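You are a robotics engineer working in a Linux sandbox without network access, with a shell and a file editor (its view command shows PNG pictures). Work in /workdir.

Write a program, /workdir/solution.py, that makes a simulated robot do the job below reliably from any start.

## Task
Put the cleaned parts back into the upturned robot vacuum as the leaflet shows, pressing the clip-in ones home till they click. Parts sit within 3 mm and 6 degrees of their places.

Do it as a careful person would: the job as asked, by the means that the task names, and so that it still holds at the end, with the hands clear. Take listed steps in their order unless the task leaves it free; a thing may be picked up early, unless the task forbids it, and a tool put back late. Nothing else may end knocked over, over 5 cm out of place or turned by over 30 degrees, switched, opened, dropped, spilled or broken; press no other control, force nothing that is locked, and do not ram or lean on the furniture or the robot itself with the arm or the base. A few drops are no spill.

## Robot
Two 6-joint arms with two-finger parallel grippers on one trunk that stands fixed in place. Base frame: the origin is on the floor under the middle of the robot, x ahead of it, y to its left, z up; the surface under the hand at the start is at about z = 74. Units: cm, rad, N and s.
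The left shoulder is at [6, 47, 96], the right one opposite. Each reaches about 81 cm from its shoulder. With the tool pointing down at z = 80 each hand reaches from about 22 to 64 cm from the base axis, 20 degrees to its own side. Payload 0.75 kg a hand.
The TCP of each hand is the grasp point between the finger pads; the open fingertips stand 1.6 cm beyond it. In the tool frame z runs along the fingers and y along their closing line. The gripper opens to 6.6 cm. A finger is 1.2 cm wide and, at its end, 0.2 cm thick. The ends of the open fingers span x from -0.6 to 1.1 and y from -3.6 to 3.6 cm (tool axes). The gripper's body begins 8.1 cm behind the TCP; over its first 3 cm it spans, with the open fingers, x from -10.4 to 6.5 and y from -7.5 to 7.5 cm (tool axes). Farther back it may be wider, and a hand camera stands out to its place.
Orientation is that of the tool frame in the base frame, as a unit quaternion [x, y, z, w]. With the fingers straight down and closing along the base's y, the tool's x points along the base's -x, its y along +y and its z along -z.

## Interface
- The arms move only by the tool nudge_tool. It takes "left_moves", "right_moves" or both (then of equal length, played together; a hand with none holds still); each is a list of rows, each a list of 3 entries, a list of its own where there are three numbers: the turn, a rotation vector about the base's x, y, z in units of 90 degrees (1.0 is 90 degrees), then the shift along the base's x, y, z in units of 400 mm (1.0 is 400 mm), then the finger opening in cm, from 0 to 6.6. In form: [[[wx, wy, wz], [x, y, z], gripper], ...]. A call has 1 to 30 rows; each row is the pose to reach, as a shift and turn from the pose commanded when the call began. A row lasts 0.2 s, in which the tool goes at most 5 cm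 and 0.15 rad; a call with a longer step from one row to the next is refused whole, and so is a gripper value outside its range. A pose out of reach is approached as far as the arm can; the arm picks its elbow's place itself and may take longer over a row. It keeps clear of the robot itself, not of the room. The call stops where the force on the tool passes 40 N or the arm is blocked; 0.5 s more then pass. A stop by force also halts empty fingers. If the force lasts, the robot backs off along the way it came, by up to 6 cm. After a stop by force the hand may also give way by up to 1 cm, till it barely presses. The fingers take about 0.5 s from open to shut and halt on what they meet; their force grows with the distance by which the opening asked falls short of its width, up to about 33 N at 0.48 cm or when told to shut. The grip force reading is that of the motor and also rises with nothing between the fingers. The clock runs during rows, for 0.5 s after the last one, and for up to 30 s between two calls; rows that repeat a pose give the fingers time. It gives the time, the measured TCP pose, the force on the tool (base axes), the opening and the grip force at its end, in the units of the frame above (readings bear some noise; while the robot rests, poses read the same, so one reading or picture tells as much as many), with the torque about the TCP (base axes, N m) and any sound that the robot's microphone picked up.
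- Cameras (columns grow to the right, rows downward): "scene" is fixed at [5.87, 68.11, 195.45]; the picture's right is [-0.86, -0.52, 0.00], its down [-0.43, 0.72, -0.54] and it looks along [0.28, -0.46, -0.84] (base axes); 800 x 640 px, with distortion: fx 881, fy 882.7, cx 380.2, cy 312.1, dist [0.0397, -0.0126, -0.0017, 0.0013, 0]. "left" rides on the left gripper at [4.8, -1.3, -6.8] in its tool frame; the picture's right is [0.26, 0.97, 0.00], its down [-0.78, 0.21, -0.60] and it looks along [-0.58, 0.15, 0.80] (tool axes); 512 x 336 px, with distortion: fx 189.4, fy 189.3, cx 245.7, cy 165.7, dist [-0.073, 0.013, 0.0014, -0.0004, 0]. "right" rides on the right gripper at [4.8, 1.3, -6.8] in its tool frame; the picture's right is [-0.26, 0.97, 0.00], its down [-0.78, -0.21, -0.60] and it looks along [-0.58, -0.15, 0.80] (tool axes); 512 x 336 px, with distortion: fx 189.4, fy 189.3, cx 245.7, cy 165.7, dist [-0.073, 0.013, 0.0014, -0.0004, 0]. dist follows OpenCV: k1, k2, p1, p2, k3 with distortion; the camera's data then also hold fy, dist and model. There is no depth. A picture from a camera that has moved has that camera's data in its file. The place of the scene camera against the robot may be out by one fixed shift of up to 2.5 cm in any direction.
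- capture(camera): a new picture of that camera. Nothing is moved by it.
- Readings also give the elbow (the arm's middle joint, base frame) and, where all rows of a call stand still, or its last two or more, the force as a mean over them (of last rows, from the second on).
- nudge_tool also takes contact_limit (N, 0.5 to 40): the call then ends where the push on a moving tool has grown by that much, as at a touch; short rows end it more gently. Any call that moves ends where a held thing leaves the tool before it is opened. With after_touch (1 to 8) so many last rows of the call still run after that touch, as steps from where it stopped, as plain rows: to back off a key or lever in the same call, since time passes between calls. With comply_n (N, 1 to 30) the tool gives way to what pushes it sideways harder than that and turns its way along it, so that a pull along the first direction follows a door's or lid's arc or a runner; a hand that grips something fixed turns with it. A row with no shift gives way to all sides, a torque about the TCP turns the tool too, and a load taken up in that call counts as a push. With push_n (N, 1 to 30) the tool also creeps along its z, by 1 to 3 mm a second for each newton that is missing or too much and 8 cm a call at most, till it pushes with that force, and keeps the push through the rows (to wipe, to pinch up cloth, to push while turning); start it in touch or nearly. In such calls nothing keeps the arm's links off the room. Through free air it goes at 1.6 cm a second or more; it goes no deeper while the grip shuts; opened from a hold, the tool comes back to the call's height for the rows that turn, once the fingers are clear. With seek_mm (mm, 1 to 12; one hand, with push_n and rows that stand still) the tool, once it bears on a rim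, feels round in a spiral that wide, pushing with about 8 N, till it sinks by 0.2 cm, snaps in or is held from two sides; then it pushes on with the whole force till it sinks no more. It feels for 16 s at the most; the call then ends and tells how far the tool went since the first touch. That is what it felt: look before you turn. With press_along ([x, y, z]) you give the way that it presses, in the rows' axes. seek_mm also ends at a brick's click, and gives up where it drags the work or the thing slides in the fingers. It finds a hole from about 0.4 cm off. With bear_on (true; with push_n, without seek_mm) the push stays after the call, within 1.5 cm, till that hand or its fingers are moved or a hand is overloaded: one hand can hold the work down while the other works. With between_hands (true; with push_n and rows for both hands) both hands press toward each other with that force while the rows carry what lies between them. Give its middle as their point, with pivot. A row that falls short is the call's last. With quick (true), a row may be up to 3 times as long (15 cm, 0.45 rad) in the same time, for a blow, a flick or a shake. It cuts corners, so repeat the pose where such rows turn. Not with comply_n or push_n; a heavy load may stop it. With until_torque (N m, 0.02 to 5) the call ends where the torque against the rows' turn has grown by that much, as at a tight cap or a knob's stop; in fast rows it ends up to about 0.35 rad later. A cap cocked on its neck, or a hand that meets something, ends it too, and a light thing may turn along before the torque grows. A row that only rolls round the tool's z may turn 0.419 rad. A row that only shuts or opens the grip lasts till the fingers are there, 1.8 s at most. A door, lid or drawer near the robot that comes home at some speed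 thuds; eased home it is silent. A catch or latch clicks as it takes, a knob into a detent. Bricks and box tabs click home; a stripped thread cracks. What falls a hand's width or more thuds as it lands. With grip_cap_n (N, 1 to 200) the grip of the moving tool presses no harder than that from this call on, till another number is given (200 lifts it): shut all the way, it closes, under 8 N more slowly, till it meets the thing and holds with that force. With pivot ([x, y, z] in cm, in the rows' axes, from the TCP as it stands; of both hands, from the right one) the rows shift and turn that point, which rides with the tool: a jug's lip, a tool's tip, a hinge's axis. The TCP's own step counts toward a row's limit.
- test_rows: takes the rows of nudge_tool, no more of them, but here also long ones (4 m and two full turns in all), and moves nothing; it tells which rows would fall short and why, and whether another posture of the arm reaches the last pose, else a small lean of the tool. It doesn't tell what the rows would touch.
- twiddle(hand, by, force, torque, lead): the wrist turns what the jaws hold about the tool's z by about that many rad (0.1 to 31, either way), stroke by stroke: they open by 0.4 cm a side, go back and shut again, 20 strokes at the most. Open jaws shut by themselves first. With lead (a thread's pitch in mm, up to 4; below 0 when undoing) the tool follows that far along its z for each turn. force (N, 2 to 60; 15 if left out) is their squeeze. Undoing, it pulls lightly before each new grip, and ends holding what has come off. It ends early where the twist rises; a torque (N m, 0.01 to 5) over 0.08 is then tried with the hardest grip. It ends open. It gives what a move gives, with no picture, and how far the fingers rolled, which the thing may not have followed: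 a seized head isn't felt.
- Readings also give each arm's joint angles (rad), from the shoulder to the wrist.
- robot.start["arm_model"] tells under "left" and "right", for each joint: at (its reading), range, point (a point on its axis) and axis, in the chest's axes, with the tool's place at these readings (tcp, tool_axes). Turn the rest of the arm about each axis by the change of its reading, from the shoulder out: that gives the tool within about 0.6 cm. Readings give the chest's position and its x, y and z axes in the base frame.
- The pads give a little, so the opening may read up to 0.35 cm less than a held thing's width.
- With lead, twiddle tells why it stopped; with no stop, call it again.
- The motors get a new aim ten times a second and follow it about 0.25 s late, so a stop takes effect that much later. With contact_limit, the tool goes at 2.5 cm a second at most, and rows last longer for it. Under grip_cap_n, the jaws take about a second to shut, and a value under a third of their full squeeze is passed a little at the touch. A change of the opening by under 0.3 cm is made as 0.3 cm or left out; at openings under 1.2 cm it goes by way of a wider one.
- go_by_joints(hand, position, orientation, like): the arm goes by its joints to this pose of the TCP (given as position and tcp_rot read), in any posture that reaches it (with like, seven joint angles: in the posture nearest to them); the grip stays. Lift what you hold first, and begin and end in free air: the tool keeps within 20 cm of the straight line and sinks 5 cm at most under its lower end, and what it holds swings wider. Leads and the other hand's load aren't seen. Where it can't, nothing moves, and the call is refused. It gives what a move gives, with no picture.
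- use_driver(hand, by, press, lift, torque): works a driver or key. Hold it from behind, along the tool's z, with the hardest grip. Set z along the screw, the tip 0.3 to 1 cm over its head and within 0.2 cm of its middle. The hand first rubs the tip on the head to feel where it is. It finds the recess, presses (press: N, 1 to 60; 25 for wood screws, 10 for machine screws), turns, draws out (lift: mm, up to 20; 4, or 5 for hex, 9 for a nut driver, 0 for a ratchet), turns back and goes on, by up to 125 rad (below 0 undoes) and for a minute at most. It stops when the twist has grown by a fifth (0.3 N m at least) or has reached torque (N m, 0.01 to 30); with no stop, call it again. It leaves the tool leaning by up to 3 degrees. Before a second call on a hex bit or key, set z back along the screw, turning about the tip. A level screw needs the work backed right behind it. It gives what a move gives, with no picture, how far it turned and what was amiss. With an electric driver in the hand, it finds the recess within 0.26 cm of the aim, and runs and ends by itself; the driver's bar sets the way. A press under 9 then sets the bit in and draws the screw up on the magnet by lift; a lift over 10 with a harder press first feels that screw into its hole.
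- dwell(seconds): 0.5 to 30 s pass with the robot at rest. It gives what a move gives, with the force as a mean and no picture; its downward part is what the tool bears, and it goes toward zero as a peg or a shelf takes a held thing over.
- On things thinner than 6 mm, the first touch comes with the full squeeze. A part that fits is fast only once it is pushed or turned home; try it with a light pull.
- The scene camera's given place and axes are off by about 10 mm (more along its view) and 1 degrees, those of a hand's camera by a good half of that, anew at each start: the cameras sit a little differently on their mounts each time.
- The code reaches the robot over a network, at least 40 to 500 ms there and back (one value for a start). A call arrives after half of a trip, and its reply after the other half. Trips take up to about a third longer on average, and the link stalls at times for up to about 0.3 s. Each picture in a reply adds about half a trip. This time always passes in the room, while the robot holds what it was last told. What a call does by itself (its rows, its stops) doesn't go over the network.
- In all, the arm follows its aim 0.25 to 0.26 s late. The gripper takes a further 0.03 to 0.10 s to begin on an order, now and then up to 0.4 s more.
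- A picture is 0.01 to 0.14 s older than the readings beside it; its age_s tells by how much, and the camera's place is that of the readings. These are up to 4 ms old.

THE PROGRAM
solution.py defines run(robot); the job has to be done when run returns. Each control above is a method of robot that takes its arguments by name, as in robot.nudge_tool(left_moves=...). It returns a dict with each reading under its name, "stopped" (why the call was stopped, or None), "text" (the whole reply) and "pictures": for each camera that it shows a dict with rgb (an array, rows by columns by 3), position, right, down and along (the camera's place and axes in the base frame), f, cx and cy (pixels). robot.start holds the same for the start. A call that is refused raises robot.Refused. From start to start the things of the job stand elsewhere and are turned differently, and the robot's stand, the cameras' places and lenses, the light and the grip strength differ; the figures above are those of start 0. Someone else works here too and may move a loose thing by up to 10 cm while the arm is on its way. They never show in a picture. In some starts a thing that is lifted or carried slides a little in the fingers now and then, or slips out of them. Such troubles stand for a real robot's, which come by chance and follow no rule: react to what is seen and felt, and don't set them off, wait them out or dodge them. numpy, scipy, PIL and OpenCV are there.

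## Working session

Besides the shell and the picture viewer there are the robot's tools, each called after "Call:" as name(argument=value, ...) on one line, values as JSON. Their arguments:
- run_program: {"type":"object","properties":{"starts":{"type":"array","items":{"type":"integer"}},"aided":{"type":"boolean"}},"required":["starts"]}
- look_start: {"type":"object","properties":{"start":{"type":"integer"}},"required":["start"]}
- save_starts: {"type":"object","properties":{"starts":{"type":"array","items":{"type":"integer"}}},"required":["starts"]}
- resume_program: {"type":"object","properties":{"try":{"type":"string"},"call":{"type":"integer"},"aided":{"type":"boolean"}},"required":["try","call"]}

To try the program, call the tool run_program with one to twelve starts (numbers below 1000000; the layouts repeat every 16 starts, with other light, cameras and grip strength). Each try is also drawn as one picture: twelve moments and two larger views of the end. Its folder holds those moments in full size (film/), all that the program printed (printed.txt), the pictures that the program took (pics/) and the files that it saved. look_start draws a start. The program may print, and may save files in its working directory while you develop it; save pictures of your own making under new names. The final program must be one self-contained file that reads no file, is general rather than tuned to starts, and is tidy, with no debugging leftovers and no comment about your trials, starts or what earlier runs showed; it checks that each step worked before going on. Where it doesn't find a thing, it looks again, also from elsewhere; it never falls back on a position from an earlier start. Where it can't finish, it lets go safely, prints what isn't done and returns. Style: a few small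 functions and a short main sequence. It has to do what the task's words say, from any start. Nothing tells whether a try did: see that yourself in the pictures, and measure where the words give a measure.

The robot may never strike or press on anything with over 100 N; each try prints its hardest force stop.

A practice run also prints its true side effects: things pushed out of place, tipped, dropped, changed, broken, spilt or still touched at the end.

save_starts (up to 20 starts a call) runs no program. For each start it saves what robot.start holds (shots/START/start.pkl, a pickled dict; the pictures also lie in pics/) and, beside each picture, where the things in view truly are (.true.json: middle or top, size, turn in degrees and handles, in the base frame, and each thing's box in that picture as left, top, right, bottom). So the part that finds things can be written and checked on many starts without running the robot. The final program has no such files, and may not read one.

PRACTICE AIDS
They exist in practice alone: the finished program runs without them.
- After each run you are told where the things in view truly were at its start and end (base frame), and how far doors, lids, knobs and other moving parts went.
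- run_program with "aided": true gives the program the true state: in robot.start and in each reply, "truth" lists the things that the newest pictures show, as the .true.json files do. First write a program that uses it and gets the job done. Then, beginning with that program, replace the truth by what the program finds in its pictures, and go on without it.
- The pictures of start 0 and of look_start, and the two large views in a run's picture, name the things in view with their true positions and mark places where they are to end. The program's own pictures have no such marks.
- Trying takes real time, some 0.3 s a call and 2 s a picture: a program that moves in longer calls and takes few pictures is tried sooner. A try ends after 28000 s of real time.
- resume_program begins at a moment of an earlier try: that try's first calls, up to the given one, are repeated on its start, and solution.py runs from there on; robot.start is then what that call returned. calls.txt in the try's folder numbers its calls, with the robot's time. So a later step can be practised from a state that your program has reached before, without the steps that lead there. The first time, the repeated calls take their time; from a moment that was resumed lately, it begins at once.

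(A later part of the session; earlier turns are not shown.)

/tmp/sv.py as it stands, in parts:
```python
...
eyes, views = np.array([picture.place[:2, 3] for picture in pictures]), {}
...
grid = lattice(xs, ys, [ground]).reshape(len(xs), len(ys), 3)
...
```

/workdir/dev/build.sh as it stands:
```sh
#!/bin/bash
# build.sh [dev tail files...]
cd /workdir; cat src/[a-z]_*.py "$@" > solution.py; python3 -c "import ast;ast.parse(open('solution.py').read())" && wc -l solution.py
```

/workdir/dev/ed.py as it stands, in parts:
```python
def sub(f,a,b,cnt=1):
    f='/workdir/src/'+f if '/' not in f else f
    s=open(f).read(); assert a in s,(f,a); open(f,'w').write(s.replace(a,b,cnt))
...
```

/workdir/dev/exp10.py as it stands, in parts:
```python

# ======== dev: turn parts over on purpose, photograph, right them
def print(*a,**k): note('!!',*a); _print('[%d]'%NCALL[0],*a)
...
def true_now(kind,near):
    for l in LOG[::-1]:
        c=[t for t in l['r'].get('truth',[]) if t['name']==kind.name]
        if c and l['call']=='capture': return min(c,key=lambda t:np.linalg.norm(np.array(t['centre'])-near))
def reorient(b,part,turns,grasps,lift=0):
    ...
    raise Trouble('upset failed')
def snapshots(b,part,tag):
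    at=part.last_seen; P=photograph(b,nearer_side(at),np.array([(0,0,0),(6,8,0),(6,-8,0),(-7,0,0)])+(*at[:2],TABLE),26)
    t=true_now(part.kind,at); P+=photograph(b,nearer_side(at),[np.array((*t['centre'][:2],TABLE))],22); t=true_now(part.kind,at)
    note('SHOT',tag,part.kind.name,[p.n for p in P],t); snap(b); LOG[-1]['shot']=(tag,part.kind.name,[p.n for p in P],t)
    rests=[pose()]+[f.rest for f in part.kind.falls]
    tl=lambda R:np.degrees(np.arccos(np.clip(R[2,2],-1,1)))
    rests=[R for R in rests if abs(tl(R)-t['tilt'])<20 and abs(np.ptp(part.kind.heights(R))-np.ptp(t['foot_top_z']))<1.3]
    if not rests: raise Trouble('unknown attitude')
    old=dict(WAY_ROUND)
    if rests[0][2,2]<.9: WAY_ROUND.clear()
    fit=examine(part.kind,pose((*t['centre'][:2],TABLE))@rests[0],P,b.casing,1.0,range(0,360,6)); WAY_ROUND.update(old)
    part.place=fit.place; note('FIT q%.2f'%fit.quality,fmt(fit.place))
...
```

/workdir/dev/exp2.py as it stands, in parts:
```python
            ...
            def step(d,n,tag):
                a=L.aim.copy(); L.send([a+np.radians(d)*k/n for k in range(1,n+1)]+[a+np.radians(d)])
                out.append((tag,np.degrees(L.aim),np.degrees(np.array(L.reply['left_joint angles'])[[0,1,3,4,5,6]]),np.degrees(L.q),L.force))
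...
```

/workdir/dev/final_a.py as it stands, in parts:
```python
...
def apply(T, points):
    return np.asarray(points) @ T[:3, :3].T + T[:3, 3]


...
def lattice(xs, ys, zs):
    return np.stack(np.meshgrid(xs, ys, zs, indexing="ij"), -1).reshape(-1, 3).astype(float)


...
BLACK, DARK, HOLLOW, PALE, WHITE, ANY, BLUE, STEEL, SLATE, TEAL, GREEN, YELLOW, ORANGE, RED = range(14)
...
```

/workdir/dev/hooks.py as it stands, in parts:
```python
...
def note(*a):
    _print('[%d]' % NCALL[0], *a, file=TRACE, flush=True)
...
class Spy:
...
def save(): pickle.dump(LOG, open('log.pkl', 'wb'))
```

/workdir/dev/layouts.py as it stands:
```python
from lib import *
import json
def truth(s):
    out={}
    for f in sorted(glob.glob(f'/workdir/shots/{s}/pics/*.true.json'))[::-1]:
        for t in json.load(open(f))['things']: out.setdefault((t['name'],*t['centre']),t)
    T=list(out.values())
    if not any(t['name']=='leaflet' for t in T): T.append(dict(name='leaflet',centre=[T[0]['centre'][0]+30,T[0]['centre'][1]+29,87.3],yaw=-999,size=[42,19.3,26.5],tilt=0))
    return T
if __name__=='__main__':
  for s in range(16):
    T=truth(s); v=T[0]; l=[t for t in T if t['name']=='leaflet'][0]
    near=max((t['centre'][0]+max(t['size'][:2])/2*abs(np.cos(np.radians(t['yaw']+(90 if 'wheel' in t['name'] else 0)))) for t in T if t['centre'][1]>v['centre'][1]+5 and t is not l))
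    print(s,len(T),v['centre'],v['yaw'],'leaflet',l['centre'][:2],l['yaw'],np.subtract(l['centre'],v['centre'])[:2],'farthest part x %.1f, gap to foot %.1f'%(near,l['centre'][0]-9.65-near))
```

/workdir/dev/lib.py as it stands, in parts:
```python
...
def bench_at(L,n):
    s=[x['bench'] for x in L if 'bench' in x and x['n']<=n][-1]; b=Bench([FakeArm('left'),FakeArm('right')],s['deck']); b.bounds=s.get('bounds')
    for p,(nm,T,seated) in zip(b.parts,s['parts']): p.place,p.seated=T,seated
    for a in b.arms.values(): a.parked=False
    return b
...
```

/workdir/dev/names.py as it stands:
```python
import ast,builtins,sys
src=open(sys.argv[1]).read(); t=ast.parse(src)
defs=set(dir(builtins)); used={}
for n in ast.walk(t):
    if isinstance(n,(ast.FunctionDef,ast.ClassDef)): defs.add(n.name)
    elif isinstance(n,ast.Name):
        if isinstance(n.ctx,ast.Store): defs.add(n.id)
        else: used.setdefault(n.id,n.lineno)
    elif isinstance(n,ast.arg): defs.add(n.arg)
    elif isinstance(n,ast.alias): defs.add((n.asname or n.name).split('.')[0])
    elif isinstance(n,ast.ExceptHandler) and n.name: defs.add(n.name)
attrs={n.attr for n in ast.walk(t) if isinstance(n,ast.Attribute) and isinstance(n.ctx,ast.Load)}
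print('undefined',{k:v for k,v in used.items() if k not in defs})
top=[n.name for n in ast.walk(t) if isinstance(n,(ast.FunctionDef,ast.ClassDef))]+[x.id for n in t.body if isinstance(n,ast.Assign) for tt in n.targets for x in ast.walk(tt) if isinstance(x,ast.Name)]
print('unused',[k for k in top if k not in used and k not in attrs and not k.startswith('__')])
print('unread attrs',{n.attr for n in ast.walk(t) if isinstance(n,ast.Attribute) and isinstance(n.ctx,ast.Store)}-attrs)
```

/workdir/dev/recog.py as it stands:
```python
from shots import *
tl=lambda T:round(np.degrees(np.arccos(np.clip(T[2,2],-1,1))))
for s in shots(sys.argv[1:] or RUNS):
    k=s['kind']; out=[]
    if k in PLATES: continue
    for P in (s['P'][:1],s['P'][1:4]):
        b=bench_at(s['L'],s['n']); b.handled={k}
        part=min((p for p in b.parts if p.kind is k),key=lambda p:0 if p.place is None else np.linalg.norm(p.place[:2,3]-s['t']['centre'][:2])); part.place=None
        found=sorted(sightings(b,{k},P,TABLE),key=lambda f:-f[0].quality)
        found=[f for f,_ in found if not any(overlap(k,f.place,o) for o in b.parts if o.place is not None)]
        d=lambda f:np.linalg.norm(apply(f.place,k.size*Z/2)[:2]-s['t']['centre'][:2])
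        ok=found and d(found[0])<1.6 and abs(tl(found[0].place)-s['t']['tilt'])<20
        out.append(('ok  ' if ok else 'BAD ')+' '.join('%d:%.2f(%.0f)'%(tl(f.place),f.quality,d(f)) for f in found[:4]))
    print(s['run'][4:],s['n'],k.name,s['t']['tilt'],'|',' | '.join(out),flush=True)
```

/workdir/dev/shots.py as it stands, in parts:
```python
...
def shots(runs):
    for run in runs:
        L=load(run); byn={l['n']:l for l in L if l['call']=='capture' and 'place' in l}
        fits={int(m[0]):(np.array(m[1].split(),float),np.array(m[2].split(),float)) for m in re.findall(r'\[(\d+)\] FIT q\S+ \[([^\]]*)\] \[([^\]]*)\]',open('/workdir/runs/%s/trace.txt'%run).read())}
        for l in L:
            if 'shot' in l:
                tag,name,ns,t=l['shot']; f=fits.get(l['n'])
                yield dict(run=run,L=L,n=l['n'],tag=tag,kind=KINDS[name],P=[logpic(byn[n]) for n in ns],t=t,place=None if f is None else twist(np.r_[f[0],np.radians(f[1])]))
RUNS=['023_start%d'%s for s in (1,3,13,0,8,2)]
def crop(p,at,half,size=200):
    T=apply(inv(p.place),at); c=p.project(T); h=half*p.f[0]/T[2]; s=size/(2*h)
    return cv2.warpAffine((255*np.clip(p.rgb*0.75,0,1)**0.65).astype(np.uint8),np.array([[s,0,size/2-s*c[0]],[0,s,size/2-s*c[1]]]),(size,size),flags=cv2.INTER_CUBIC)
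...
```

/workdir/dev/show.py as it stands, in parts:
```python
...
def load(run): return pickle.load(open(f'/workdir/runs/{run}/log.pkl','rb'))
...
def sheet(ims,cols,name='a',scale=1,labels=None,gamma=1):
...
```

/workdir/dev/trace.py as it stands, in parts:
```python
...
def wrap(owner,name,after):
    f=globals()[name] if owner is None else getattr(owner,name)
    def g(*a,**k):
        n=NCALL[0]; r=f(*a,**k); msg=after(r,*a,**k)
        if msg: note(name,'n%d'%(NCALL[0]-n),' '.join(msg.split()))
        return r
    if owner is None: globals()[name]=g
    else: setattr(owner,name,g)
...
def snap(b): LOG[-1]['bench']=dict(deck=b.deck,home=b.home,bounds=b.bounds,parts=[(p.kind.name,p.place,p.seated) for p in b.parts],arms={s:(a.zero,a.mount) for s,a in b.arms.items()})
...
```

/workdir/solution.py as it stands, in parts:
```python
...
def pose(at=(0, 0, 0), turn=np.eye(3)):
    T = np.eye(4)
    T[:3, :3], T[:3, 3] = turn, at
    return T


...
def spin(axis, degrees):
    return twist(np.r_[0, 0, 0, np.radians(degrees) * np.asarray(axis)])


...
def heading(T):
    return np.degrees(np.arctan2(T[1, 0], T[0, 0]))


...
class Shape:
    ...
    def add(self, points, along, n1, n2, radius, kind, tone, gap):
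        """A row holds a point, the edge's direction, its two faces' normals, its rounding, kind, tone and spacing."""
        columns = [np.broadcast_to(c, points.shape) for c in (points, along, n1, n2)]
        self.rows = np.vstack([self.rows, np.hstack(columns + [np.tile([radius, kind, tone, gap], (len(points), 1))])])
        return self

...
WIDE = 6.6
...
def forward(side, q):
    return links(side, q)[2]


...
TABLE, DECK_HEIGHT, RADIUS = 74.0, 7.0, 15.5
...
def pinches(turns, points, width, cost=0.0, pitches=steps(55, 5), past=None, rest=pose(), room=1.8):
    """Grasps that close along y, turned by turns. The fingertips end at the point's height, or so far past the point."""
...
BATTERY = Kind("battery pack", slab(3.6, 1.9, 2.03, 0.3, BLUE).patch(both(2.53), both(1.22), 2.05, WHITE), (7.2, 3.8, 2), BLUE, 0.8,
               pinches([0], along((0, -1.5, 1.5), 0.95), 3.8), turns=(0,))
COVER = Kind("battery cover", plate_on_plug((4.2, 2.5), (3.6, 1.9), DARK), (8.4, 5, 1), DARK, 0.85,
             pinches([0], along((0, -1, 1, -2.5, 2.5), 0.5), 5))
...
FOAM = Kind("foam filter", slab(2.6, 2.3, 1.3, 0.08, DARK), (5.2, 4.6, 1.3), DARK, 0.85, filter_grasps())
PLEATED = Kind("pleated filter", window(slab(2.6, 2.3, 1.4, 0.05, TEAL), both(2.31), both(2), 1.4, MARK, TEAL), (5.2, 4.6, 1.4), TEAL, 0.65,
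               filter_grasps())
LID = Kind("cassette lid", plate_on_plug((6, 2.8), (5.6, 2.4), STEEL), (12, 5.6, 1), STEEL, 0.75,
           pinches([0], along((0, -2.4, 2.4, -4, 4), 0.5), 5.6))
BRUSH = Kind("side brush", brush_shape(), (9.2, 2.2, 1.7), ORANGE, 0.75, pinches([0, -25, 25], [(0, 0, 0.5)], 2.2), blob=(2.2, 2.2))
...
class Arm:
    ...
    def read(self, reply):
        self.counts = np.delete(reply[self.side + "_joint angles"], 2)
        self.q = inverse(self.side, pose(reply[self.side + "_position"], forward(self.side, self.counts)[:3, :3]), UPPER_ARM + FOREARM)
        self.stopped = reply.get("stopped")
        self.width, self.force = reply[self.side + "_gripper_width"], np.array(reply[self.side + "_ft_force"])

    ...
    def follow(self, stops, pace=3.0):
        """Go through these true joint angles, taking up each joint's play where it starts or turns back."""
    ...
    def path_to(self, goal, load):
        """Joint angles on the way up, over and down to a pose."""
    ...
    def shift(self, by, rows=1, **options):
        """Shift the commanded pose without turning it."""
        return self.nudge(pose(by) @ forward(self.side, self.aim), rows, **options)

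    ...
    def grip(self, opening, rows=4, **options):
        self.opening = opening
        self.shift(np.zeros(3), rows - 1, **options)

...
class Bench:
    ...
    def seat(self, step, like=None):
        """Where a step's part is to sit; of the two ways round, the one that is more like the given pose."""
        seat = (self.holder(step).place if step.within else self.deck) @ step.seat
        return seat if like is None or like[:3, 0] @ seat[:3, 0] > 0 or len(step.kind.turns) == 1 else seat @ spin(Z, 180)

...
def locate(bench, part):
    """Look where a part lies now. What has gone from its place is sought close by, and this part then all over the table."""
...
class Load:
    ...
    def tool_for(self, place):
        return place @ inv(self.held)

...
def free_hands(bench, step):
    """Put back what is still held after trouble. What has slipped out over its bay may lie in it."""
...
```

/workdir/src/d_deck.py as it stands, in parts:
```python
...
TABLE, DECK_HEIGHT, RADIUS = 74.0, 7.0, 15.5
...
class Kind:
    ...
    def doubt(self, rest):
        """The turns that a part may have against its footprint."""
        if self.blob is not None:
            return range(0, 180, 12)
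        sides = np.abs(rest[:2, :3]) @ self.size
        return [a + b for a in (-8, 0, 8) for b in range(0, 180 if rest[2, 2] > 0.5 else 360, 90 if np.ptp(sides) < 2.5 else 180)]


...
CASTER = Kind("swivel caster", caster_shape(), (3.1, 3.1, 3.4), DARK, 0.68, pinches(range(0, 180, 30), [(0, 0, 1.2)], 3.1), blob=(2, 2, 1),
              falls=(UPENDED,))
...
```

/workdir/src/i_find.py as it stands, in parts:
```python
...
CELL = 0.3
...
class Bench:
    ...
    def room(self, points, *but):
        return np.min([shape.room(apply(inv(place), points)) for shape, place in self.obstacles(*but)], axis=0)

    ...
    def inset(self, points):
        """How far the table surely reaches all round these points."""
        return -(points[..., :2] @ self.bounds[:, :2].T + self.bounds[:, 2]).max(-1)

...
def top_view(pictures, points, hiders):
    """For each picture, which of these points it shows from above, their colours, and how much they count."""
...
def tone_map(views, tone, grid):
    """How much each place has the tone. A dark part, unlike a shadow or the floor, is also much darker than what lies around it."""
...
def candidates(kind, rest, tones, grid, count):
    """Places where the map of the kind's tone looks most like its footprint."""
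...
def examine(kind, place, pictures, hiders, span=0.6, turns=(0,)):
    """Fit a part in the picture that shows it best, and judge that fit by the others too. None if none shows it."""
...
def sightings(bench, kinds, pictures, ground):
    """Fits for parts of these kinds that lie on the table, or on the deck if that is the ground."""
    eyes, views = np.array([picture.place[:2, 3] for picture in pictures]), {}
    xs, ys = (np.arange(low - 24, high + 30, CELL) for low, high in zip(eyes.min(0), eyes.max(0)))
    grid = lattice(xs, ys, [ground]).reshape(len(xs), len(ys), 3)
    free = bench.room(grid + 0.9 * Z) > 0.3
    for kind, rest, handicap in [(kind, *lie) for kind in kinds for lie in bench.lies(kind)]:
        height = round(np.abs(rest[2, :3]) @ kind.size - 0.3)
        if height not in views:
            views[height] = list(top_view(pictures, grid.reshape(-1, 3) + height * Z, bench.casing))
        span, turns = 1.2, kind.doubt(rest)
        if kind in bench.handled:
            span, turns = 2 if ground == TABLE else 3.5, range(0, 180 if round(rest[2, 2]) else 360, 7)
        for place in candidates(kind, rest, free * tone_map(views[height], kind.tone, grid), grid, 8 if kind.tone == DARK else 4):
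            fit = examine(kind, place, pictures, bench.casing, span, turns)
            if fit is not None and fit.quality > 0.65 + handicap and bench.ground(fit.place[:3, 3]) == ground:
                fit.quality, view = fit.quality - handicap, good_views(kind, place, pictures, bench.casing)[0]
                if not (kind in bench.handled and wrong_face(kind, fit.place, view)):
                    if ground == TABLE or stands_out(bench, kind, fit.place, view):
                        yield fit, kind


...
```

```bash
cd /workdir/dev; cat > /tmp/e1.py <<'E'
from ed import *
sub('i_find.py','''        span, turns = 1.2, kind.doubt(rest)
        if kind in bench.handled:
            span, turns = 2 if ground == TABLE else 3.5, range(0, 180 if round(rest[2, 2]) else 360, 7)
        for place in candidates(kind, rest, free * tone_map(views[height], kind.tone, grid), grid, 8 if kind.tone == DARK else 4):
''','''        span, turns, tones = 1.2, kind.doubt(rest), free * tone_map(views[height], kind.tone, grid)
        if kind in bench.handled:
            span, turns = 2 if ground == TABLE else 3.5, range(0, 180 if round(rest[2, 2]) else 360, 7)
            tones *= (grid[..., 0] < bench.deck[0, 3] + 18) | (bench.inset(grid) > -2)      # the leaflet's pictures look like parts
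        for place in candidates(kind, rest, tones, grid, 8 if kind.tone == DARK else 4):
''')
E
PYTHONPATH=.:$PYTHONPATH python3 /tmp/e1.py; cat lib.py | head -60; time python3 recog.py 023_start1 023_start3 023_start13 > /tmp/r1.txt 2>&1 & cd /workdir/dev; python3 recog.py 023_start0 023_start8 023_start2 > /tmp/r2.txt 2>&1; wait; cat /tmp/r1.txt /tmp/r2.txt | grep -E "caster|BAD|Error"
```

```text
"""dev: load the source modules into one namespace, plus log helpers"""
import glob,pickle,sys,os,time
for _f in sorted(glob.glob('/workdir/src/[a-z]_*.py')): exec(compile(open(_f).read(),_f,'exec'))
from show import *
from scipy.spatial.transform import Rotation
np.set_printoptions(precision=3,suppress=True,linewidth=200)
def reading_(r,side): return pose(r[side+'_position'],Rotation.from_quat(r[side+'_tcp_rot']).as_matrix())
def drawfit(p,shape,place,img=None,s=1,others=(),gamma=0.65):
    if img is None: img=cv2.resize((255*np.clip(p.rgb*0.75,0,1)**gamma).astype(np.uint8),None,fx=s,fy=s,interpolation=cv2.INTER_CUBIC)
    T,o=p.seen_from_camera(place,others); f=p.probe(shape,T,o,2)
    if f is None: return img
    w=nearest_edges(f,np.zeros(len(f['px'])),1.0)[1]
    for x,w,sh in zip(f['px'],w,f['share']):
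        q=((x+0.5)*s-0.5).round().astype(int); cv2.circle(img,(int(q[0]),int(q[1])),0 if s<2.5 else 1,(0,255,0) if w>0.25*sh else (255,0,0),-1)
    return img
def cropfit(p,shape,place,size=250,others=(),half=None):
    T=inv(p.place)@place; px=p.project(apply(T,shape.rows[:,:3])); px=px[p.inside(px,-30)]
    if len(px)==0: return np.zeros((size,size,3),np.uint8)
    c=(px.min(0)+px.max(0))/2; h=half or np.ptp(px,axis=0).max()*0.6+5; s=size/(2*h)
    M=np.array([[s,0,size/2-s*c[0]],[0,s,size/2-s*c[1]]]); img=cv2.warpAffine((255*np.clip(p.rgb*0.75,0,1)**0.65).astype(np.uint8),M,(size,size),flags=cv2.INTER_CUBIC)
    T,o=p.seen_from_camera(place,others); f=p.probe(shape,T,o,2)
    if f is None: return img
    w=nearest_edges(f,np.zeros(len(f['px'])),1.0)[1]
    for x,w,sh in zip(f['px'],w,f['share']):
        q=(M@np.r_[x,1]).round().astype(int); cv2.circle(img,(int(q[0]),int(q[1])),1,(0,255,0) if w>0.25*sh else (255,0,0),-1)
    return img
KN={'battery pack':BATTERY,'battery cover':COVER,'roller guard':GUARD,'dust cassette':CASSETTE,'foam filter':FOAM,'pleated filter':PLEATED,'cassette lid':LID,'side brush':BRUSH,'swivel caster':CASTER,'drive wheel unit':WHEEL}
def logpic(l):
    d=dict(l['r']['pic']); d['rgb']=cv2.imdecode(np.frombuffer(d['png'],np.uint8),1)
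    p=Picture(d,l['white'],l['place']); p.blocks=[(finger_lumps(l['w']),l['tool'],0.1)]; p.n=l['n']; p.raw=d['rgb']; p.tool=l['tool']; p.truth=l['r'].get('truth',[]); return p
def logpics(run,a=0,b=10**9): return [logpic(l) for l in load(run) if l['call']=='capture' and 'place' in l and a<=l['n']<=b]
class FakeArm:
    def __init__(s,side): s.side=side
_B=Bench
def Bench(arms,deck):
    b=_B(arms); b.deck=b.home=deck; return b
def bench_at(L,n):
    s=[x['bench'] for x in L if 'bench' in x and x['n']<=n][-1]; b=Bench([FakeArm('left'),FakeArm('right')],s['deck']); b.bounds=s.get('bounds')
    for p,(nm,T,seated) in zip(b.parts,s['parts']): p.place,p.seated=T,seated
    for a in b.arms.values(): a.parked=False
    return b
KINDS={k.name:k for k in globals().copy().values() if isinstance(k,Kind)}
def overlay(run,ns,cols=2,s=1.5,name='a',L=None,draw=True):
    L=L or load(run); ims=[]; lab=[]
    for l in L:
        if l['n'] in ns and l['call']=='capture' and 'place' in l:
            p=logpic(l); img=drawfit(p,Shape().ring(pose(),.01,0,0,MARK,ANY),pose((0,0,-999)),s=s); fits=l.get('fits',[]) if draw else []
            for nm,T in fits:
                oth=[(KINDS[n].shape,U,0.1) for n,U in fits if n!='deck'] if nm=='deck' else []
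                img=drawfit(p,DECK if nm=='deck' else KINDS[nm].shape,T,img,s=s,others=oth)
            ims.append(img); lab.append(l['n'])
    sheet(ims,cols,name,labels=lab)
def moves(run,a,b,L=None):
    L=L or load(run); prev=None
    for l in L:
        if not a-1<=l['n']<=b or l['call']!='nudge_tool' or 'tool' not in l: continue
        s=l['side']; r=l['r']; tip=apply(l['tool'],TIP*Z); mv=np.array(l['args'][s+'_moves'][-1][1])*40; c=np.delete(r[s+'_joint angles'],2)
        if prev is not None: print(l['n'],len(l['args'][s+'_moves']),'cmd',mv.round(2),'mv',(tip-prev[0]).round(2),'tip',tip.round(2),'dq',np.degrees(c-prev[1]).round(1),'F',r[s+'_ft_force'])
        prev=tip,c
start1 442 swivel caster 91 | ok  90:0.95(0) | ok  90:0.75(0)
start1 491 swivel caster 0 | ok  0:0.74(0) | ok  0:0.75(0)
start3 403 swivel caster 91 | ok  90:0.68(0) | ok  90:0.80(0)
start3 454 swivel caster 0 | ok  0:0.96(0) | ok  0:0.96(0)
start13 392 swivel caster 91 | ok  90:0.89(0) | ok  90:0.78(1)
start13 436 swivel caster 0 | ok  0:0.87(0) | ok  0:0.72(0)
start0 484 swivel caster 91 | ok  90:0.89(1) | BAD 
start0 530 swivel caster 0 | ok  0:0.66(1) | ok  0:0.92(1)
start8 449 swivel caster 91 | BAD  | BAD 
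start8 493 swivel caster 0 | ok  0:1.03(0) 0:0.69(22) | ok  0:1.04(0)
start2 408 swivel caster 91 | ok  90:0.83(0) | BAD 
start2 454 swivel caster 0 | ok  0:0.91(0) | ok  0:0.98(0)
real	1m8.243s
user	1m8.576s
sys	0m0.257s
```

```bash
cd /workdir/dev; cat > /tmp/c1.py <<'E'
from shots import *
k=CASTER; rest=k.falls[0].rest
ims=[]
for s in shots(RUNS):
    if s['kind'] is not CASTER or s['t']['tilt']<45: continue
    b=bench_at(s['L'],s['n']); b.handled={k}
    part=next(p for p in b.parts if p.kind is k); part.place=None
    c=np.array(s['t']['centre'])
    for P in (s['P'][:1],s['P'][1:4]):
        eyes=np.array([p.place[:2,3] for p in P]); xs,ys=(np.arange(lo-24,hi+30,CELL) for lo,hi in zip(eyes.min(0),eyes.max(0)))
        grid=lattice(xs,ys,[TABLE]).reshape(len(xs),len(ys),3); free=bench_free=(b.room(grid+.9*Z)>.3)&((grid[...,0]<b.deck[0,3]+18)|(b.inset(grid)>-2))
        out=[]
        for h in (1,2,3):
            tm=free*tone_map(list(top_view(P,grid.reshape(-1,3)+h*Z,b.casing)),DARK,grid)
            cs=list(candidates(k,rest,tm,grid,20)); d=[np.linalg.norm(apply(T,k.size*Z/2)[:2]-c[:2]) for T in cs]
            i=int(np.argmin(d)) if d else None
            fit=examine(k,cs[i],P,b.casing,2,range(0,360,7)) if d else None
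            out.append('h%d rank %s/%d d%.1f q%.2f'%(h,i,len(d),d[i] if d else -1,fit.quality if fit else -1))
        print(s['run'],len(P),' | '.join(out),flush=True)
    ims+=[crop(p,c,4,170) for p in s['P']]
sheet(ims,5,'a')
E
PYTHONPATH=.:$PYTHONPATH python3 /tmp/c1.py
```

```text
023_start1 1 h1 rank 0/15 d1.2 q1.05 | h2 rank 0/20 d1.2 q1.05 | h3 rank 1/20 d1.3 q1.05
023_start1 3 h1 rank 9/20 d1.4 q0.85 | h2 rank 2/20 d1.4 q0.85 | h3 rank 6/20 d1.4 q0.85
023_start3 1 h1 rank 1/20 d1.7 q0.78 | h2 rank 1/20 d1.7 q0.78 | h3 rank 1/18 d1.4 q0.78
023_start3 3 h1 rank 3/20 d1.7 q0.90 | h2 rank 4/20 d1.7 q0.90 | h3 rank 6/20 d1.7 q0.90
023_start13 1 h1 rank 2/20 d1.3 q0.99 | h2 rank 2/20 d1.0 q0.99 | h3 rank 2/20 d0.7 q0.99
023_start13 3 h1 rank 6/20 d1.0 q0.88 | h2 rank 3/20 d1.0 q0.88 | h3 rank 4/20 d1.1 q0.88
023_start0 1 h1 rank 5/20 d1.4 q0.99 | h2 rank 6/20 d1.4 q0.99 | h3 rank 6/20 d1.1 q0.99
023_start0 3 h1 rank 17/20 d8.8 q0.55 | h2 rank 13/20 d1.1 q0.85 | h3 rank 13/20 d1.1 q0.85
023_start8 1 h1 rank 15/20 d1.9 q0.86 | h2 rank 11/20 d1.4 q0.86 | h3 rank 19/20 d1.2 q0.86
023_start8 3 h1 rank 17/20 d4.6 q0.29 | h2 rank 13/20 d1.2 q0.96 | h3 rank 12/20 d1.2 q0.95
023_start2 1 h1 rank 2/20 d1.4 q0.93 | h2 rank 3/20 d1.4 q0.93 | h3 rank 7/20 d1.1 q0.93
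023_start2 3 h1 rank 10/20 d1.2 q0.83 | h2 rank 8/20 d1.1 q0.82 | h3 rank 11/20 d1.4 q0.82
```

View /workdir/pics/a.png

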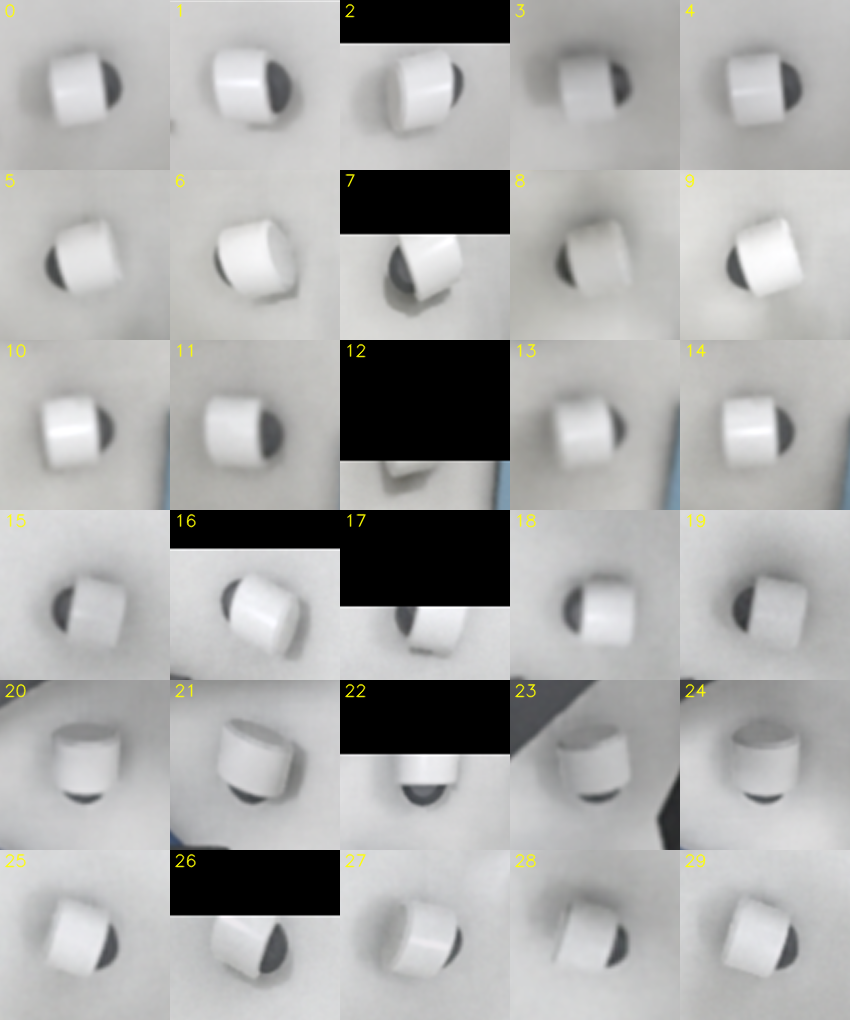

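```bash
cd /workdir/dev; cat > /tmp/e1.py <<'E'
from ed import *
sub('i_find.py','''        for place in candidates(kind, rest, tones, grid, 8 if kind.tone == DARK else 4):
''','''        for place in candidates(kind, rest, tones, grid, 4 if kind.tone != DARK else 16 if handicap else 8):
''')
E
PYTHONPATH=.:$PYTHONPATH python3 /tmp/e1.py; cat hooks.py trace.py exp8.py; ls; head -c 1500 svall.py; echo; head -c 1500 feas.py; echo; head -c 1500 feasf.py
```

```text
# ======== dev hooks
import pickle, time
np.set_printoptions(precision=2, suppress=True, linewidth=200)
LOG = []
NCALL = [0]
def note(*a):
    _print('[%d]' % NCALL[0], *a, file=TRACE, flush=True)
TRACE = open('trace.txt', 'w'); _print = print
def print(*a, **k): note('!!', *a)
class Spy:
    def __init__(s, robot): s._r = robot
    def __getattr__(s, k):
        v = getattr(s._r, k)
        if k in ('start', 'Refused') or not callable(v): return v
        def call(**kw):
            r = v(**kw); NCALL[0] += 1
            keep = {a: b for a, b in r.items() if a not in ('pictures',)}
            if k == 'capture':
                d = dict(list(r['pictures'].values())[0]); d['png'] = cv2.imencode('.png', np.asarray(d.pop('rgb')))[1].tobytes(); keep['pic'] = d
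            LOG.append(dict(n=NCALL[0], call=k, args=kw, r=keep)); return r
        return call
_look = Arm.look
def look(self):
    p = _look(self); LOG[-1].update(side=self.side, place=p.place.copy(), tool=self.tool, w=self.width, white=np.percentile(self.whites[:25], 65, axis=0)); p.n = NCALL[0]; return p
Arm.look = look
_send = Arm.send
def send(self, path, **o):
    ok = _send(self, path, **o); LOG[-1].update(side=self.side, q=self.q.copy(), tool=self.tool, slack=self.slack.copy()); return ok
Arm.send = send
def save(): pickle.dump(LOG, open('log.pkl', 'wb'))


# ======== dev tracing
import traceback
def fmt(T): x=untwist(T); return ('%s %s'%(x[:3].round(2).tolist(),np.degrees(x[3:]).round(1).tolist())).replace(',','')
STATE={}
def truth_of(kind,near):
    for l in LOG[::-1]:
        c=[t for t in l['r'].get('truth',[]) if t['name'].split()[-1]==kind.name.split()[-1] and (t['name'].split()[0]==kind.name.split()[0] or 'filter' not in t['name'])]
        v=[t for t in l['r'].get('truth',[]) if t['name']=='robot vacuum']
        if c and v:
            D=pose(v[0]['centre'][:2]+[81.])@spin(Z,v[0]['yaw']); t=min(c,key=lambda t:np.linalg.norm(np.array(t['centre'])-near))
            return 'TRUE deck xy %s foot %.1f yaw %.0f tilt %s vac %s %s'%(apply(inv(D),t['centre'])[:2].round(1),t['foot_top_z'][0]-81,(t['yaw']-v[0]['yaw']+180)%360-180,t['tilt'],v[0]['centre'][:2],v[0]['yaw'])
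        if l['call']=='capture': return ''
    return ''
def wrap(owner,name,after):
    f=globals()[name] if owner is None else getattr(owner,name)
    def g(*a,**k):
        n=NCALL[0]; r=f(*a,**k); msg=after(r,*a,**k)
        if msg: note(name,'n%d'%(NCALL[0]-n),' '.join(msg.split()))
        return r
    if owner is None: globals()[name]=g
    else: setattr(owner,name,g)
def tiltof(T): return int(round(np.degrees(np.arccos(-T[2,2]))*(1 if T[2,0]>0 else -1)))
def snap(b): LOG[-1]['bench']=dict(deck=b.deck,home=b.home,bounds=b.bounds,parts=[(p.kind.name,p.place,p.seated) for p in b.parts],arms={s:(a.zero,a.mount) for s,a in b.arms.items()})
wrap(None,'drag',lambda r,b,part,by:'%s by %s %s'%(part.kind.name,by,truth_of(part.kind,part.last_seen)))
wrap(None,'rub',lambda r,b,step,part:'%s %s'%(part.kind.name,truth_of(part.kind,b.seat(step)[:3,3])))
wrap(None,'pull_vacuum',lambda r,b,step:'%.1f cm %.0f deg'%apart(b.home,b.deck))
wrap(None,'choose_route',lambda r,b,step,part,sh:snap(b) or 'NONE %s at %s'%(part.kind.name,part.place[:3,3]) if r is None else snap(b) or '%s %s w%.1f tilt %d/%d turn %s from %s to %s'%(step.kind.name,r[0],r[1].width,tiltof(part.place@r[1].tool),tiltof(r[2]@r[1].tool),r[3],part.place[:2,3].round(),r[2][:2,3].round()))
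def lastcap(): return [l for l in LOG if l['call']=='capture'][-1]
def _chk(r,load,picture=None,hiders=(),margin=0):
    lastcap().setdefault('fits',[]).append((load.part.kind.name,r.place))
    return 'q%.2f w%.2f held %s'%(r.quality/load.part.kind.usual,load.arm.width,fmt(load.held@load.grasp.tool))
wrap(Load,'check',_chk)
def _dk(r,b,p,step):
    lastcap().setdefault('fits',[]).append(('deck',r.place)); old=STATE.get('deck',b.deck); STATE['deck']=b.deck
    rel=''
    if b.load:
        rel='| rel '+fmt(inv(b.seat(step))@b.load.place@(spin(Z,180) if (inv(b.seat(step))@b.load.place)[0,0]<0 else np.eye(4)))+' '+truth_of(step.kind,b.load.place[:3,3]).split(' vac')[0]
    return 'q%.2f a%.0f d %s %s'%(r.quality,r.amount,untwist(inv(old)@b.deck)[:3].round(2),rel)
wrap(None,'find_deck_again',_dk)
def _fa(r,b,p,part):
    lastcap().setdefault('fits',[]).append((part.kind.name,part.place)); return None if r else 'NOT FOUND'
wrap(None,'find_again',_fa)
wrap(Arm,'lower',lambda r,a,goal,point=TIP*Z:'above %.2f off %s rot %s F %s'%(r,(apply(a.tool,point)-apply(goal,point))[:2],np.degrees(untwist(a.tool@inv(goal))[3:]).round(1),a.force))
wrap(Arm,'approach',lambda r,a,goal,pts,w:'%s rot %s'%((apply(a.tool,pts)-apply(goal,pts)).mean(0),np.degrees(untwist(a.tool@inv(goal))[3:]).round(1)))
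wrap(Arm,'lean',lambda r,a,f:'%s tip %s F %s'%(f[2],apply(a.tool,TIP*Z),a.force))
def _in(r,b,step,part):
    if part.place is None: return 'LOST '+truth_of(step.kind,part.last_seen)
    lastcap().setdefault('fits',[]).append((part.kind.name,part.place)); return '%s %s %s'%(r,fmt(inv(b.seat(step,part.place))@part.place),truth_of(step.kind,part.place[:3,3]))
wrap(None,'lies_in_bay',_in)
wrap(None,'press',lambda r,b,step,part:('HOME' if r else 'NOT HOME')+' clicked %s'%b.clicked)
wrap(None,'take_stock',lambda r,b,P:[p.kind.name for p in b.parts if p.place is None] and 'missing %s'%[p.kind.name for p in b.parts if p.place is None])
_send2=Arm.send
def send2(self,poses,**o):
    n=len(LOG); ok=_send2(self,poses,**o); r=LOG[-1]['r']
    if not ok: note('STOP',r['stopped'],[(k,v) for k,v in r.items() if 'reach' in k])
    for l in LOG[n:]:
        if 'heard' in l['r']: note('HEARD',l['r']['heard'],'F',self.force)
    return ok
Arm.send=send2


# ======== dev: the real run, traced
import resource
def print(*a,**k): note('!!',*a); _print('[%d]'%NCALL[0],*a)
wrap(None,'turn_on_stub',lambda r,b,step,part:lastcap().setdefault('fits',[]).append((part.kind.name,part.place)) or '%.1f %s'%(r,fmt(inv(b.seat(step,part.place))@part.place)))
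wrap(None,'survey',lambda r,b:snap(b) or 'deck %s %.1f'%(b.deck[:3,3],heading(b.deck)))
_run=run
def run(robot):
    try: _run(Spy(robot))
    except Exception: note(traceback.format_exc()); _print('CRASH')
    finally: save(); note('END cpu',time.process_time(),'MB',resource.getrusage(0).ru_maxrss//1024)
an1.py
an2.py
att.py
ba.py
base0.py
body.pkl
body1.py
build.sh
calib_logs.py
cas.py
closeup.py
crops.py
deckdet.py
depth.py
det.py
det2.py
e1.py
ed.py
ends.py
episodes.pkl
episodes.py
exp1.py
exp10.py
exp2.py
exp3.py
exp4.py
exp5.py
exp6.py
exp7.py
exp8.py
exp9.py
feas.py
feasf.py
final_a.py
fing.pkl
fitarm.py
fitfing.py
fitfing2.py
fitfing3.py
fitparts.py
fitvac.py
frames.pkl
helds.py
hooks.py
hts.py
inj.py
judge.py
lab.py
layouts.py
lib.py
names.py
obl.py
pr.sh
q.py
rank.py
rank2.py
recog.py
replay.py
resid.py
shots.py
show.py
slides.py
sm.sh
st1.py
st2.py
st3.py
stand2.pkl
sv1.py
sv2.py
sv3.py
sv4.py
sv5.py
sv6.py
svall.py
t1.py
t2.py
t_slip.py
tones.py
trace.py
v0.py
vac.pkl
from rank import *
runs=[os.path.basename(f)[5:-4] for f in sorted(glob.glob('/tmp/maps_*.pkl'))][int(sys.argv[1])::2]
for run in runs:
    L=load(run); e,P=survey_pics(run,L); b=bench_at(L,[x['n'] for x in L if 'bench' in x][0]); w=world(int(run.split('start')[1])%16); del L
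    for p in b.parts: p.place=None
    t0=time.time(); found=take_stock(b,P); T=b.deck@inv(w.deck); out=[]
    for p in b.parts:
        if p.place is None: out.append(p.kind.name+' MISSING'); continue
        d=min(np.linalg.norm(apply(T@q.place,q.kind.size*Z/2)-apply(p.place,p.kind.size*Z/2)) for q in w.parts if q.kind is p.kind)
        if d>1.3: out.append('%s %.1f'%(p.kind.name,d))
    used=[f.quality for f,k in found if any(f.place is p.place for p in b.parts)]
    print(run,out,'minq %.2f'%min(used),'%.0fs'%(time.time()-t0),flush=True)

from layouts import *
def world(s,rng=None):
    T=truth(s); v=T[0]; deck=pose(v['centre'][:2]+[81.])@spin(Z,v['yaw']); b=Bench([FakeArm('left'),FakeArm('right')],deck); n=0
    for a in b.arms.values(): a.parked=False
    for t in T:
        if t['name'] not in('leaflet','robot vacuum'):
            k=KN.get(t['name'])
            if k is None: k=(GREEN_ROLLER,RED_ROLLER)[n]; n+=1
            next(p for p in b.parts if p.kind is k and p.place is None).place=pose(t['centre'][:2]+[74.])@spin(Z,t['yaw'])@(ON_SIDE if t['tilt']>45 else pose())
    b.mark_bounds()
    return b
def tilt(T): return int(round(np.degrees(np.arccos(-T[2,2]))*(1 if T[2,0]>0 else -1)))
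def short(k): return k.name.split()[0][:4]+k.name.split()[1][:1]
def route_for(b,step,part):
    goals=[raised(b.seat(step)@spin(Z,t),step.release) for t in step.kind.turns]; obs=b.obstacles(part)
    r=plan_route(step.kind,part.place,goals,resting_spots(b,part),obs)
    return r,goals
if __name__=='__main__':
  for s in map(int,sys.argv[1:]) if sys.argv[1:] else range(16):
    b=world(s); out=[]; t0=time.time()
    for step in STEPS:
        part=next(p for p in b.parts if p.kind is step.kind and not p.seated); k=step.kind
        if k is CASSETTE: out.append('(%.1f)'%max(reach_costs(st.kind, goals_of(b, st, b.seat(step) @ st.seat)).min() for st in STEPS if st.within))
        if k is CASSETTE and far_off(b):
            d=pose(3.2*unit((SHOULDER['right']-b.deck[:3,3])*[1,1,0]))@turned(b.deck,-8); out.append('PULL')
     
from feas import *
rng=np.random.default_rng(1)
res={}
for s in map(int,sys.argv[1:]):
    b=world(s)
    for step in STEPS:
        part=next(p for p in b.parts if p.kind is step.kind and not p.seated); k=step.kind; at=part.place
        for i,f in enumerate(k.falls):
            part.place=pose((*at[:2,3],74.))@spin(Z,rng.uniform(0,360))@f.rest; assert part.fall is f; txt=''
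            for _ in range(4):
                m=choose_route(b,step,part,[])
                if m:
                    txt+='%s%d/%d'%(m[0][0].upper(),tilt(part.place@m[1].tool),tilt(m[2]@m[1].tool)); part.place=m[2]
                    if part.fall is not f: txt+='!'; break
                    continue
                try: by=choose_drag(b,step,part)
                except Trouble: txt+='NODRAG'; break
                part.place=pose(by)@part.place; txt+='d'
            res.setdefault((k.name,i),[]).append(txt)
        part.place,part.seated=b.seat(step),True
for k,v in res.items(): print(k,' '.join(v))
```

```bash
cd /workdir/dev; ls /tmp/maps_*.pkl | wc -l; (timeout 560 python3 svall.py 0 > /tmp/s0.txt 2>&1 & timeout 560 python3 svall.py 1 > /tmp/s1.txt 2>&1; wait); cat /tmp/s0.txt /tmp/s1.txt; cat exp9.py | head -40
```

```text
31
015_start0 ['green roller 8.0', 'red roller 8.0'] minq 0.83 9s
015_start15 ['green roller 8.5', 'red roller 8.0'] minq 0.81 9s
015_start4 ['green roller 28.8', 'red roller 28.7'] minq 0.80 8s
015_start9 ['green roller 9.2', 'red roller 9.0'] minq 0.82 8s
016_start3 ['green roller 7.8', 'red roller 8.3'] minq 0.90 9s
016_start6 ['green roller 7.1', 'red roller 7.5'] minq 0.84 9s
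016_start8 ['green roller 35.0', 'red roller 35.2'] minq 0.93 10s
017_start13 ['green roller 11.4', 'red roller 10.9'] minq 0.83 9s
017_start23 ['green roller 6.5', 'red roller 6.6'] minq 0.72 10s
017_start4 ['green roller 28.8', 'red roller 28.7'] minq 0.80 8s
018_start107 ['green roller 6.5', 'red roller 6.3'] minq 0.87 9s
018_start110 ['green roller 7.9', 'red roller 7.6'] minq 0.90 9s
018_start114 ['green roller 27.3', 'red roller 27.1'] minq 0.87 9s
020_start102 ['green roller 7.1', 'red roller 7.5'] minq 0.85 9s
020_start104 ['green roller 35.1', 'red roller 35.2'] minq 0.82 9s
020_start109 ['green roller 11.4', 'red roller 10.8'] minq 0.97 8s
015_start12 ['green roller 7.3', 'red roller 7.0'] minq 0.82 9s
015_start2 ['green roller 27.2', 'red roller 27.1'] minq 0.95 9s
015_start5 ['green roller 6.4', 'red roller 6.2'] minq 0.88 9s
016_start1 ['green roller 7.1', 'red roller 7.3'] minq 0.82 9s
016_start4 ['green roller 28.7', 'red roller 28.7'] minq 0.82 8s
016_start7 ['green roller 6.5', 'red roller 6.6'] minq 0.78 9s
017_start10 ['green roller 7.9', 'red roller 7.9'] minq 0.70 9s
017_start17 ['green roller 7.1', 'red roller 7.3'] minq 0.76 9s
017_start24 ['green roller 35.1', 'red roller 35.2'] minq 0.91 10s
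018_start101 ['green roller 6.4', 'red roller 6.2'] minq 0.65 9s
018_start108 ['green roller 7.3', 'red roller 7.0'] minq 0.80 10s
018_start111 ['green roller 8.4', 'red roller 8.0'] minq 0.84 9s
020_start100 ['green roller 28.7', 'red roller 28.7'] minq 0.81 9s
020_start103 ['green roller 6.6', 'red roller 6.5'] minq 0.81 9s
020_start105 ['green roller 9.3', 'red roller 8.9'] minq 0.93 9s


# ======== dev: press the lid again
def run(robot):
    L=pickle.load(open('/workdir/runs/018_start101/log.pkl','rb')); s=[x['bench'] for x in L if 'bench' in x and x['n']<=630][-1]
    slack=[x['slack'] for x in L if x.get('side')=='right' and 'slack' in x and x['n']<=625][-1]; del L
    robot=Spy(robot); robot._r.start.setdefault('pictures',{})
    for side in SHOULDER:
        if side not in robot.start['pictures']: robot.start['pictures'][side]=robot.capture(camera=side)['pictures'][side]
    bench=Bench([Arm(robot,x) for x in SHOULDER]); bench.deck=bench.home=s['deck']; bench.bounds=s['bounds']
    for p,(nm,T,seated) in zip(bench.parts,s['parts']): p.place,p.seated=T,seated
    for x,a in bench.arms.items(): a.zero,a.mount=s['arms'][x]; a.opening=0
    bench.arms['left'].parked=True; bench.arms['right'].slack=slack
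    step=STEPS[8]; part=bench.parts[8]; part.seated=False
    def lid():
        r=robot.capture(camera='scene'); _print([(t['name'],t['centre'],t['tilt'],t['foot_top_z']) for t in r['truth'] if 'cassette' in t['name']])
    lid()
    for k in range(2):
        for a in bench.arms.values(): a.clicked=False
        _print(press(bench,step,part)); lid()
    save()
```

```bash
cd /workdir/dev; cat inj.py; python3 - <<'E'
from layouts import *
print([(t['name'],t['centre']) for t in truth(0) if 'roller' in t['name']])
E
(python3 feas.py 0 1 2 3 4 5 6 7 > /tmp/f0.txt 2>&1 & python3 feas.py 8 9 10 11 12 13 14 15 > /tmp/f1.txt 2>&1; wait); cat /tmp/f0.txt /tmp/f1.txt
```

```text
INJECTED=(); ASKEW=(23,)
[('brush roller', [31.4, -32.2, 75.4]), ('brush roller', [37.0, -26.5, 75.4]), ('roller guard', [49.2, -28.8, 75.2])]
0 [42. -2.] (0.6) dustc:R45/45>R30/30 wheeu:L0/0>R15/15 wheeu:L-35/55>L0/0 13s
1 [46. -8.] (0.5) wheeu:L-35/55>R5/5 wheeu:L35/-55>L15/15 sideb:L45/45[3] 6s
2 [43.  0.] (2.5) PULL dustc:R-15/-15>R-20/-20 pleaf:R0/0>R25/25 wheeu:L0/0>L50/-40>R0/0 wheeu:L50/-40>L0/0 8s
3 [ 41. -12.] (0.0) wheeu:L0/0>L50/-40>R0/0 wheeu:L10/10>L-35/55>R15/15 sideb:L15/15>R10/10 10s
4 [49. -9.] (3.8) PULL dustc:R-45/-45>R30/30 wheeu:L-35/55>R15/15 wheeu:L-35/55>L25/25 sideb:L25/25>L40/40[3] 7s
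5 [45. -3.] (1.8) PULL wheeu:L0/0>L50/-40>R20/20 wheeu:L-10/-10>L-35/55>L0/0 7s
6 [39.  3.] (0.4) dustc:R-20/-20>R35/35[3] drag[-7  0] wheeu:L15/15>L50/-40>R0/0 12s
7 [45. -7.] (0.4) wheeu:L5/5>R10/10 wheeu:L-35/55>L10/10 sideb:L-35/-35[3] 6s
8 [38. -7.] redr:R-20/-20>R-5/-5 (0.0) wheeu:L15/15>L50/-40>R0/0 wheeu:L0/0>L-35/55>L0/0 10s
9 [ 48. -10.] battp:L0/0>L35/35 (2.4) PULL wheeu:L-35/55>R10/10 wheeu:L0/0>L-35/55>L25/25 sideb:L40/40[4] 7s
10 [ 40. -12.] (0.0) wheeu:L40/-50>R0/0 wheeu:L50/-40>R5/5 8s
11 [40. -9.] (0.0) wheeu:L-45/45>R0/0 wheeu:L0/0>L-35/55>L0/0 sideb:L-35/-35[3] 8s
12 [ 48. -10.] (0.7) drag[-9  3] wheeu:L-35/55>R5/5 wheeu:L0/0>L-35/55>L30/30 sideb:L35/35>R25/25 8s
13 [ 46. -11.] battp:L5/5>L35/35 battc:L25/25[3] (0.1) wheeu:L0/0>L-35/55>R0/0 wheeu:L-35/55>L25/25 sideb:L15/15>R-5/-5 8s
14 [46. -3.] (1.2) dustc:R-15/-15>R35/35 wheeu:L-35/55>R20/20 wheeu:L-35/55>L5/5 9s
15 [47.  0.] (5.6) PULL drag[-10   0] wheeu:L0/0>L-35/55>R0/0 wheeu:L-35/55>L-5/-5 7s
```

```bash
cd /workdir/dev; python3 - <<'E'
s=open('exp10.py').read()
head=s[:s.index('def snapshots')]
open('exp11.py','w').write(head.replace('turn parts over on purpose, photograph, right them','upset or drop parts on purpose; the normal job has to recover')+'''
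wrap(None,'turn_on_stub',lambda r,b,step,part:'%.1f'%r)
wrap(None,'survey',lambda r,b:snap(b) or 'deck %s %.1f'%(b.deck[:3,3],heading(b.deck)))
wrap(None,'pick',lambda r,b,side,part,g:'%s w%.2f up %s'%(r,b.arms[side].width,None if part.place is None else part.place[2,2].round(2)))
def _loc(r,b,part):
    t=true_now(part.kind,part.place[:3,3]); return '%s at %s up %.2f TRUE %s'%(part.kind.name,part.place[:3,3],part.place[2,2],t and (t['centre'],t['tilt']))
wrap(None,'locate',_loc)
MODE={}; RNG=np.random.default_rng(int(time.time()*1000)%10**6)
def upset(b,step):
    kind=step.kind; part=next(p for p in b.parts if p.kind is kind and not p.seated)
    locate(b,part); mid=pinches([0],[(0,0,max(.45,.45*kind.size[2]))],kind.size[1])
    if kind is CASTER: reorient(b,part,[spin(Y,90)],mid)
    else: reorient(b,part,[spin(Y,105),spin(Y,-105)],mid)
_step=do_step
def do_step(b,step):
    if 'drop' not in MODE: MODE['drop']=b.deck[1,3]>-7.5; _print('MODE',MODE); MODE['done']=set()
    if not MODE['drop'] and step.kind in (BATTERY,COVER,PLEATED,LID,CASTER,BRUSH) and step.kind not in MODE['done']:
        MODE['done'].add(step.kind)
        try: upset(b,step)
        except Trouble as t: print('upset',t)
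    try: _step(b,step); print('DONE',step.kind.name)
    except Trouble as t:
        print('FAILED',t); next(p for p in b.parts if p.kind is step.kind and not p.seated).seated=True
        try: free_hands(b,step)
        except Trouble as t: print(t)
        for p in b.parts:
            if p.seated and p.place is None: p.place=b.seat(step)
_insert=insert
def insert(b,step,turn):
    if MODE['drop'] and step.kind not in MODE['done'] and step.kind not in (FOAM,):
        MODE['done'].add(step.kind); load=b.load; arm=load.arm
        path=arm.path_to(load.tool_for(pose((step.rim+2.5)*Z)@b.seat(step)@spin(Z,turn)),load.points)
        over=[k for k,q in enumerate(path) if np.linalg.norm((forward(arm.side,q)@load.held-b.deck)[:2,3])>RADIUS+2 and k>=2] or [2]
        arm.follow(path[:over[RNG.integers(len(over))]+1])
        note('DROP',step.kind.name,'from',load.place[:3,3]); lw,arm.least_width=arm.least_width,None
        arm.opening=min(WIDE,arm.width+0.5); arm.shift(1.0*spin(Z,RNG.uniform(0,360))[:3,0],1); arm.grip(0,7)
        if arm.width>lw: arm.grip(WIDE); arm.grip(0,7)
        arm.least_width=lw; arm.shift(np.zeros(3))
    return _insert(b,step,turn)
_run=run
def run(robot):
    try: _run(Spy(robot))
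    except Exception: note(traceback.format_exc()); _print('CRASH')
    finally: save(); note('END cpu',time.process_time())
''')
E
cd ..; dev/build.sh dev/hooks.py dev/trace.py dev/exp11.py; python3 dev/names.py solution.py
```

```text
2052 solution.py
undefined {}
unused []
unread attrs {'n'}
```

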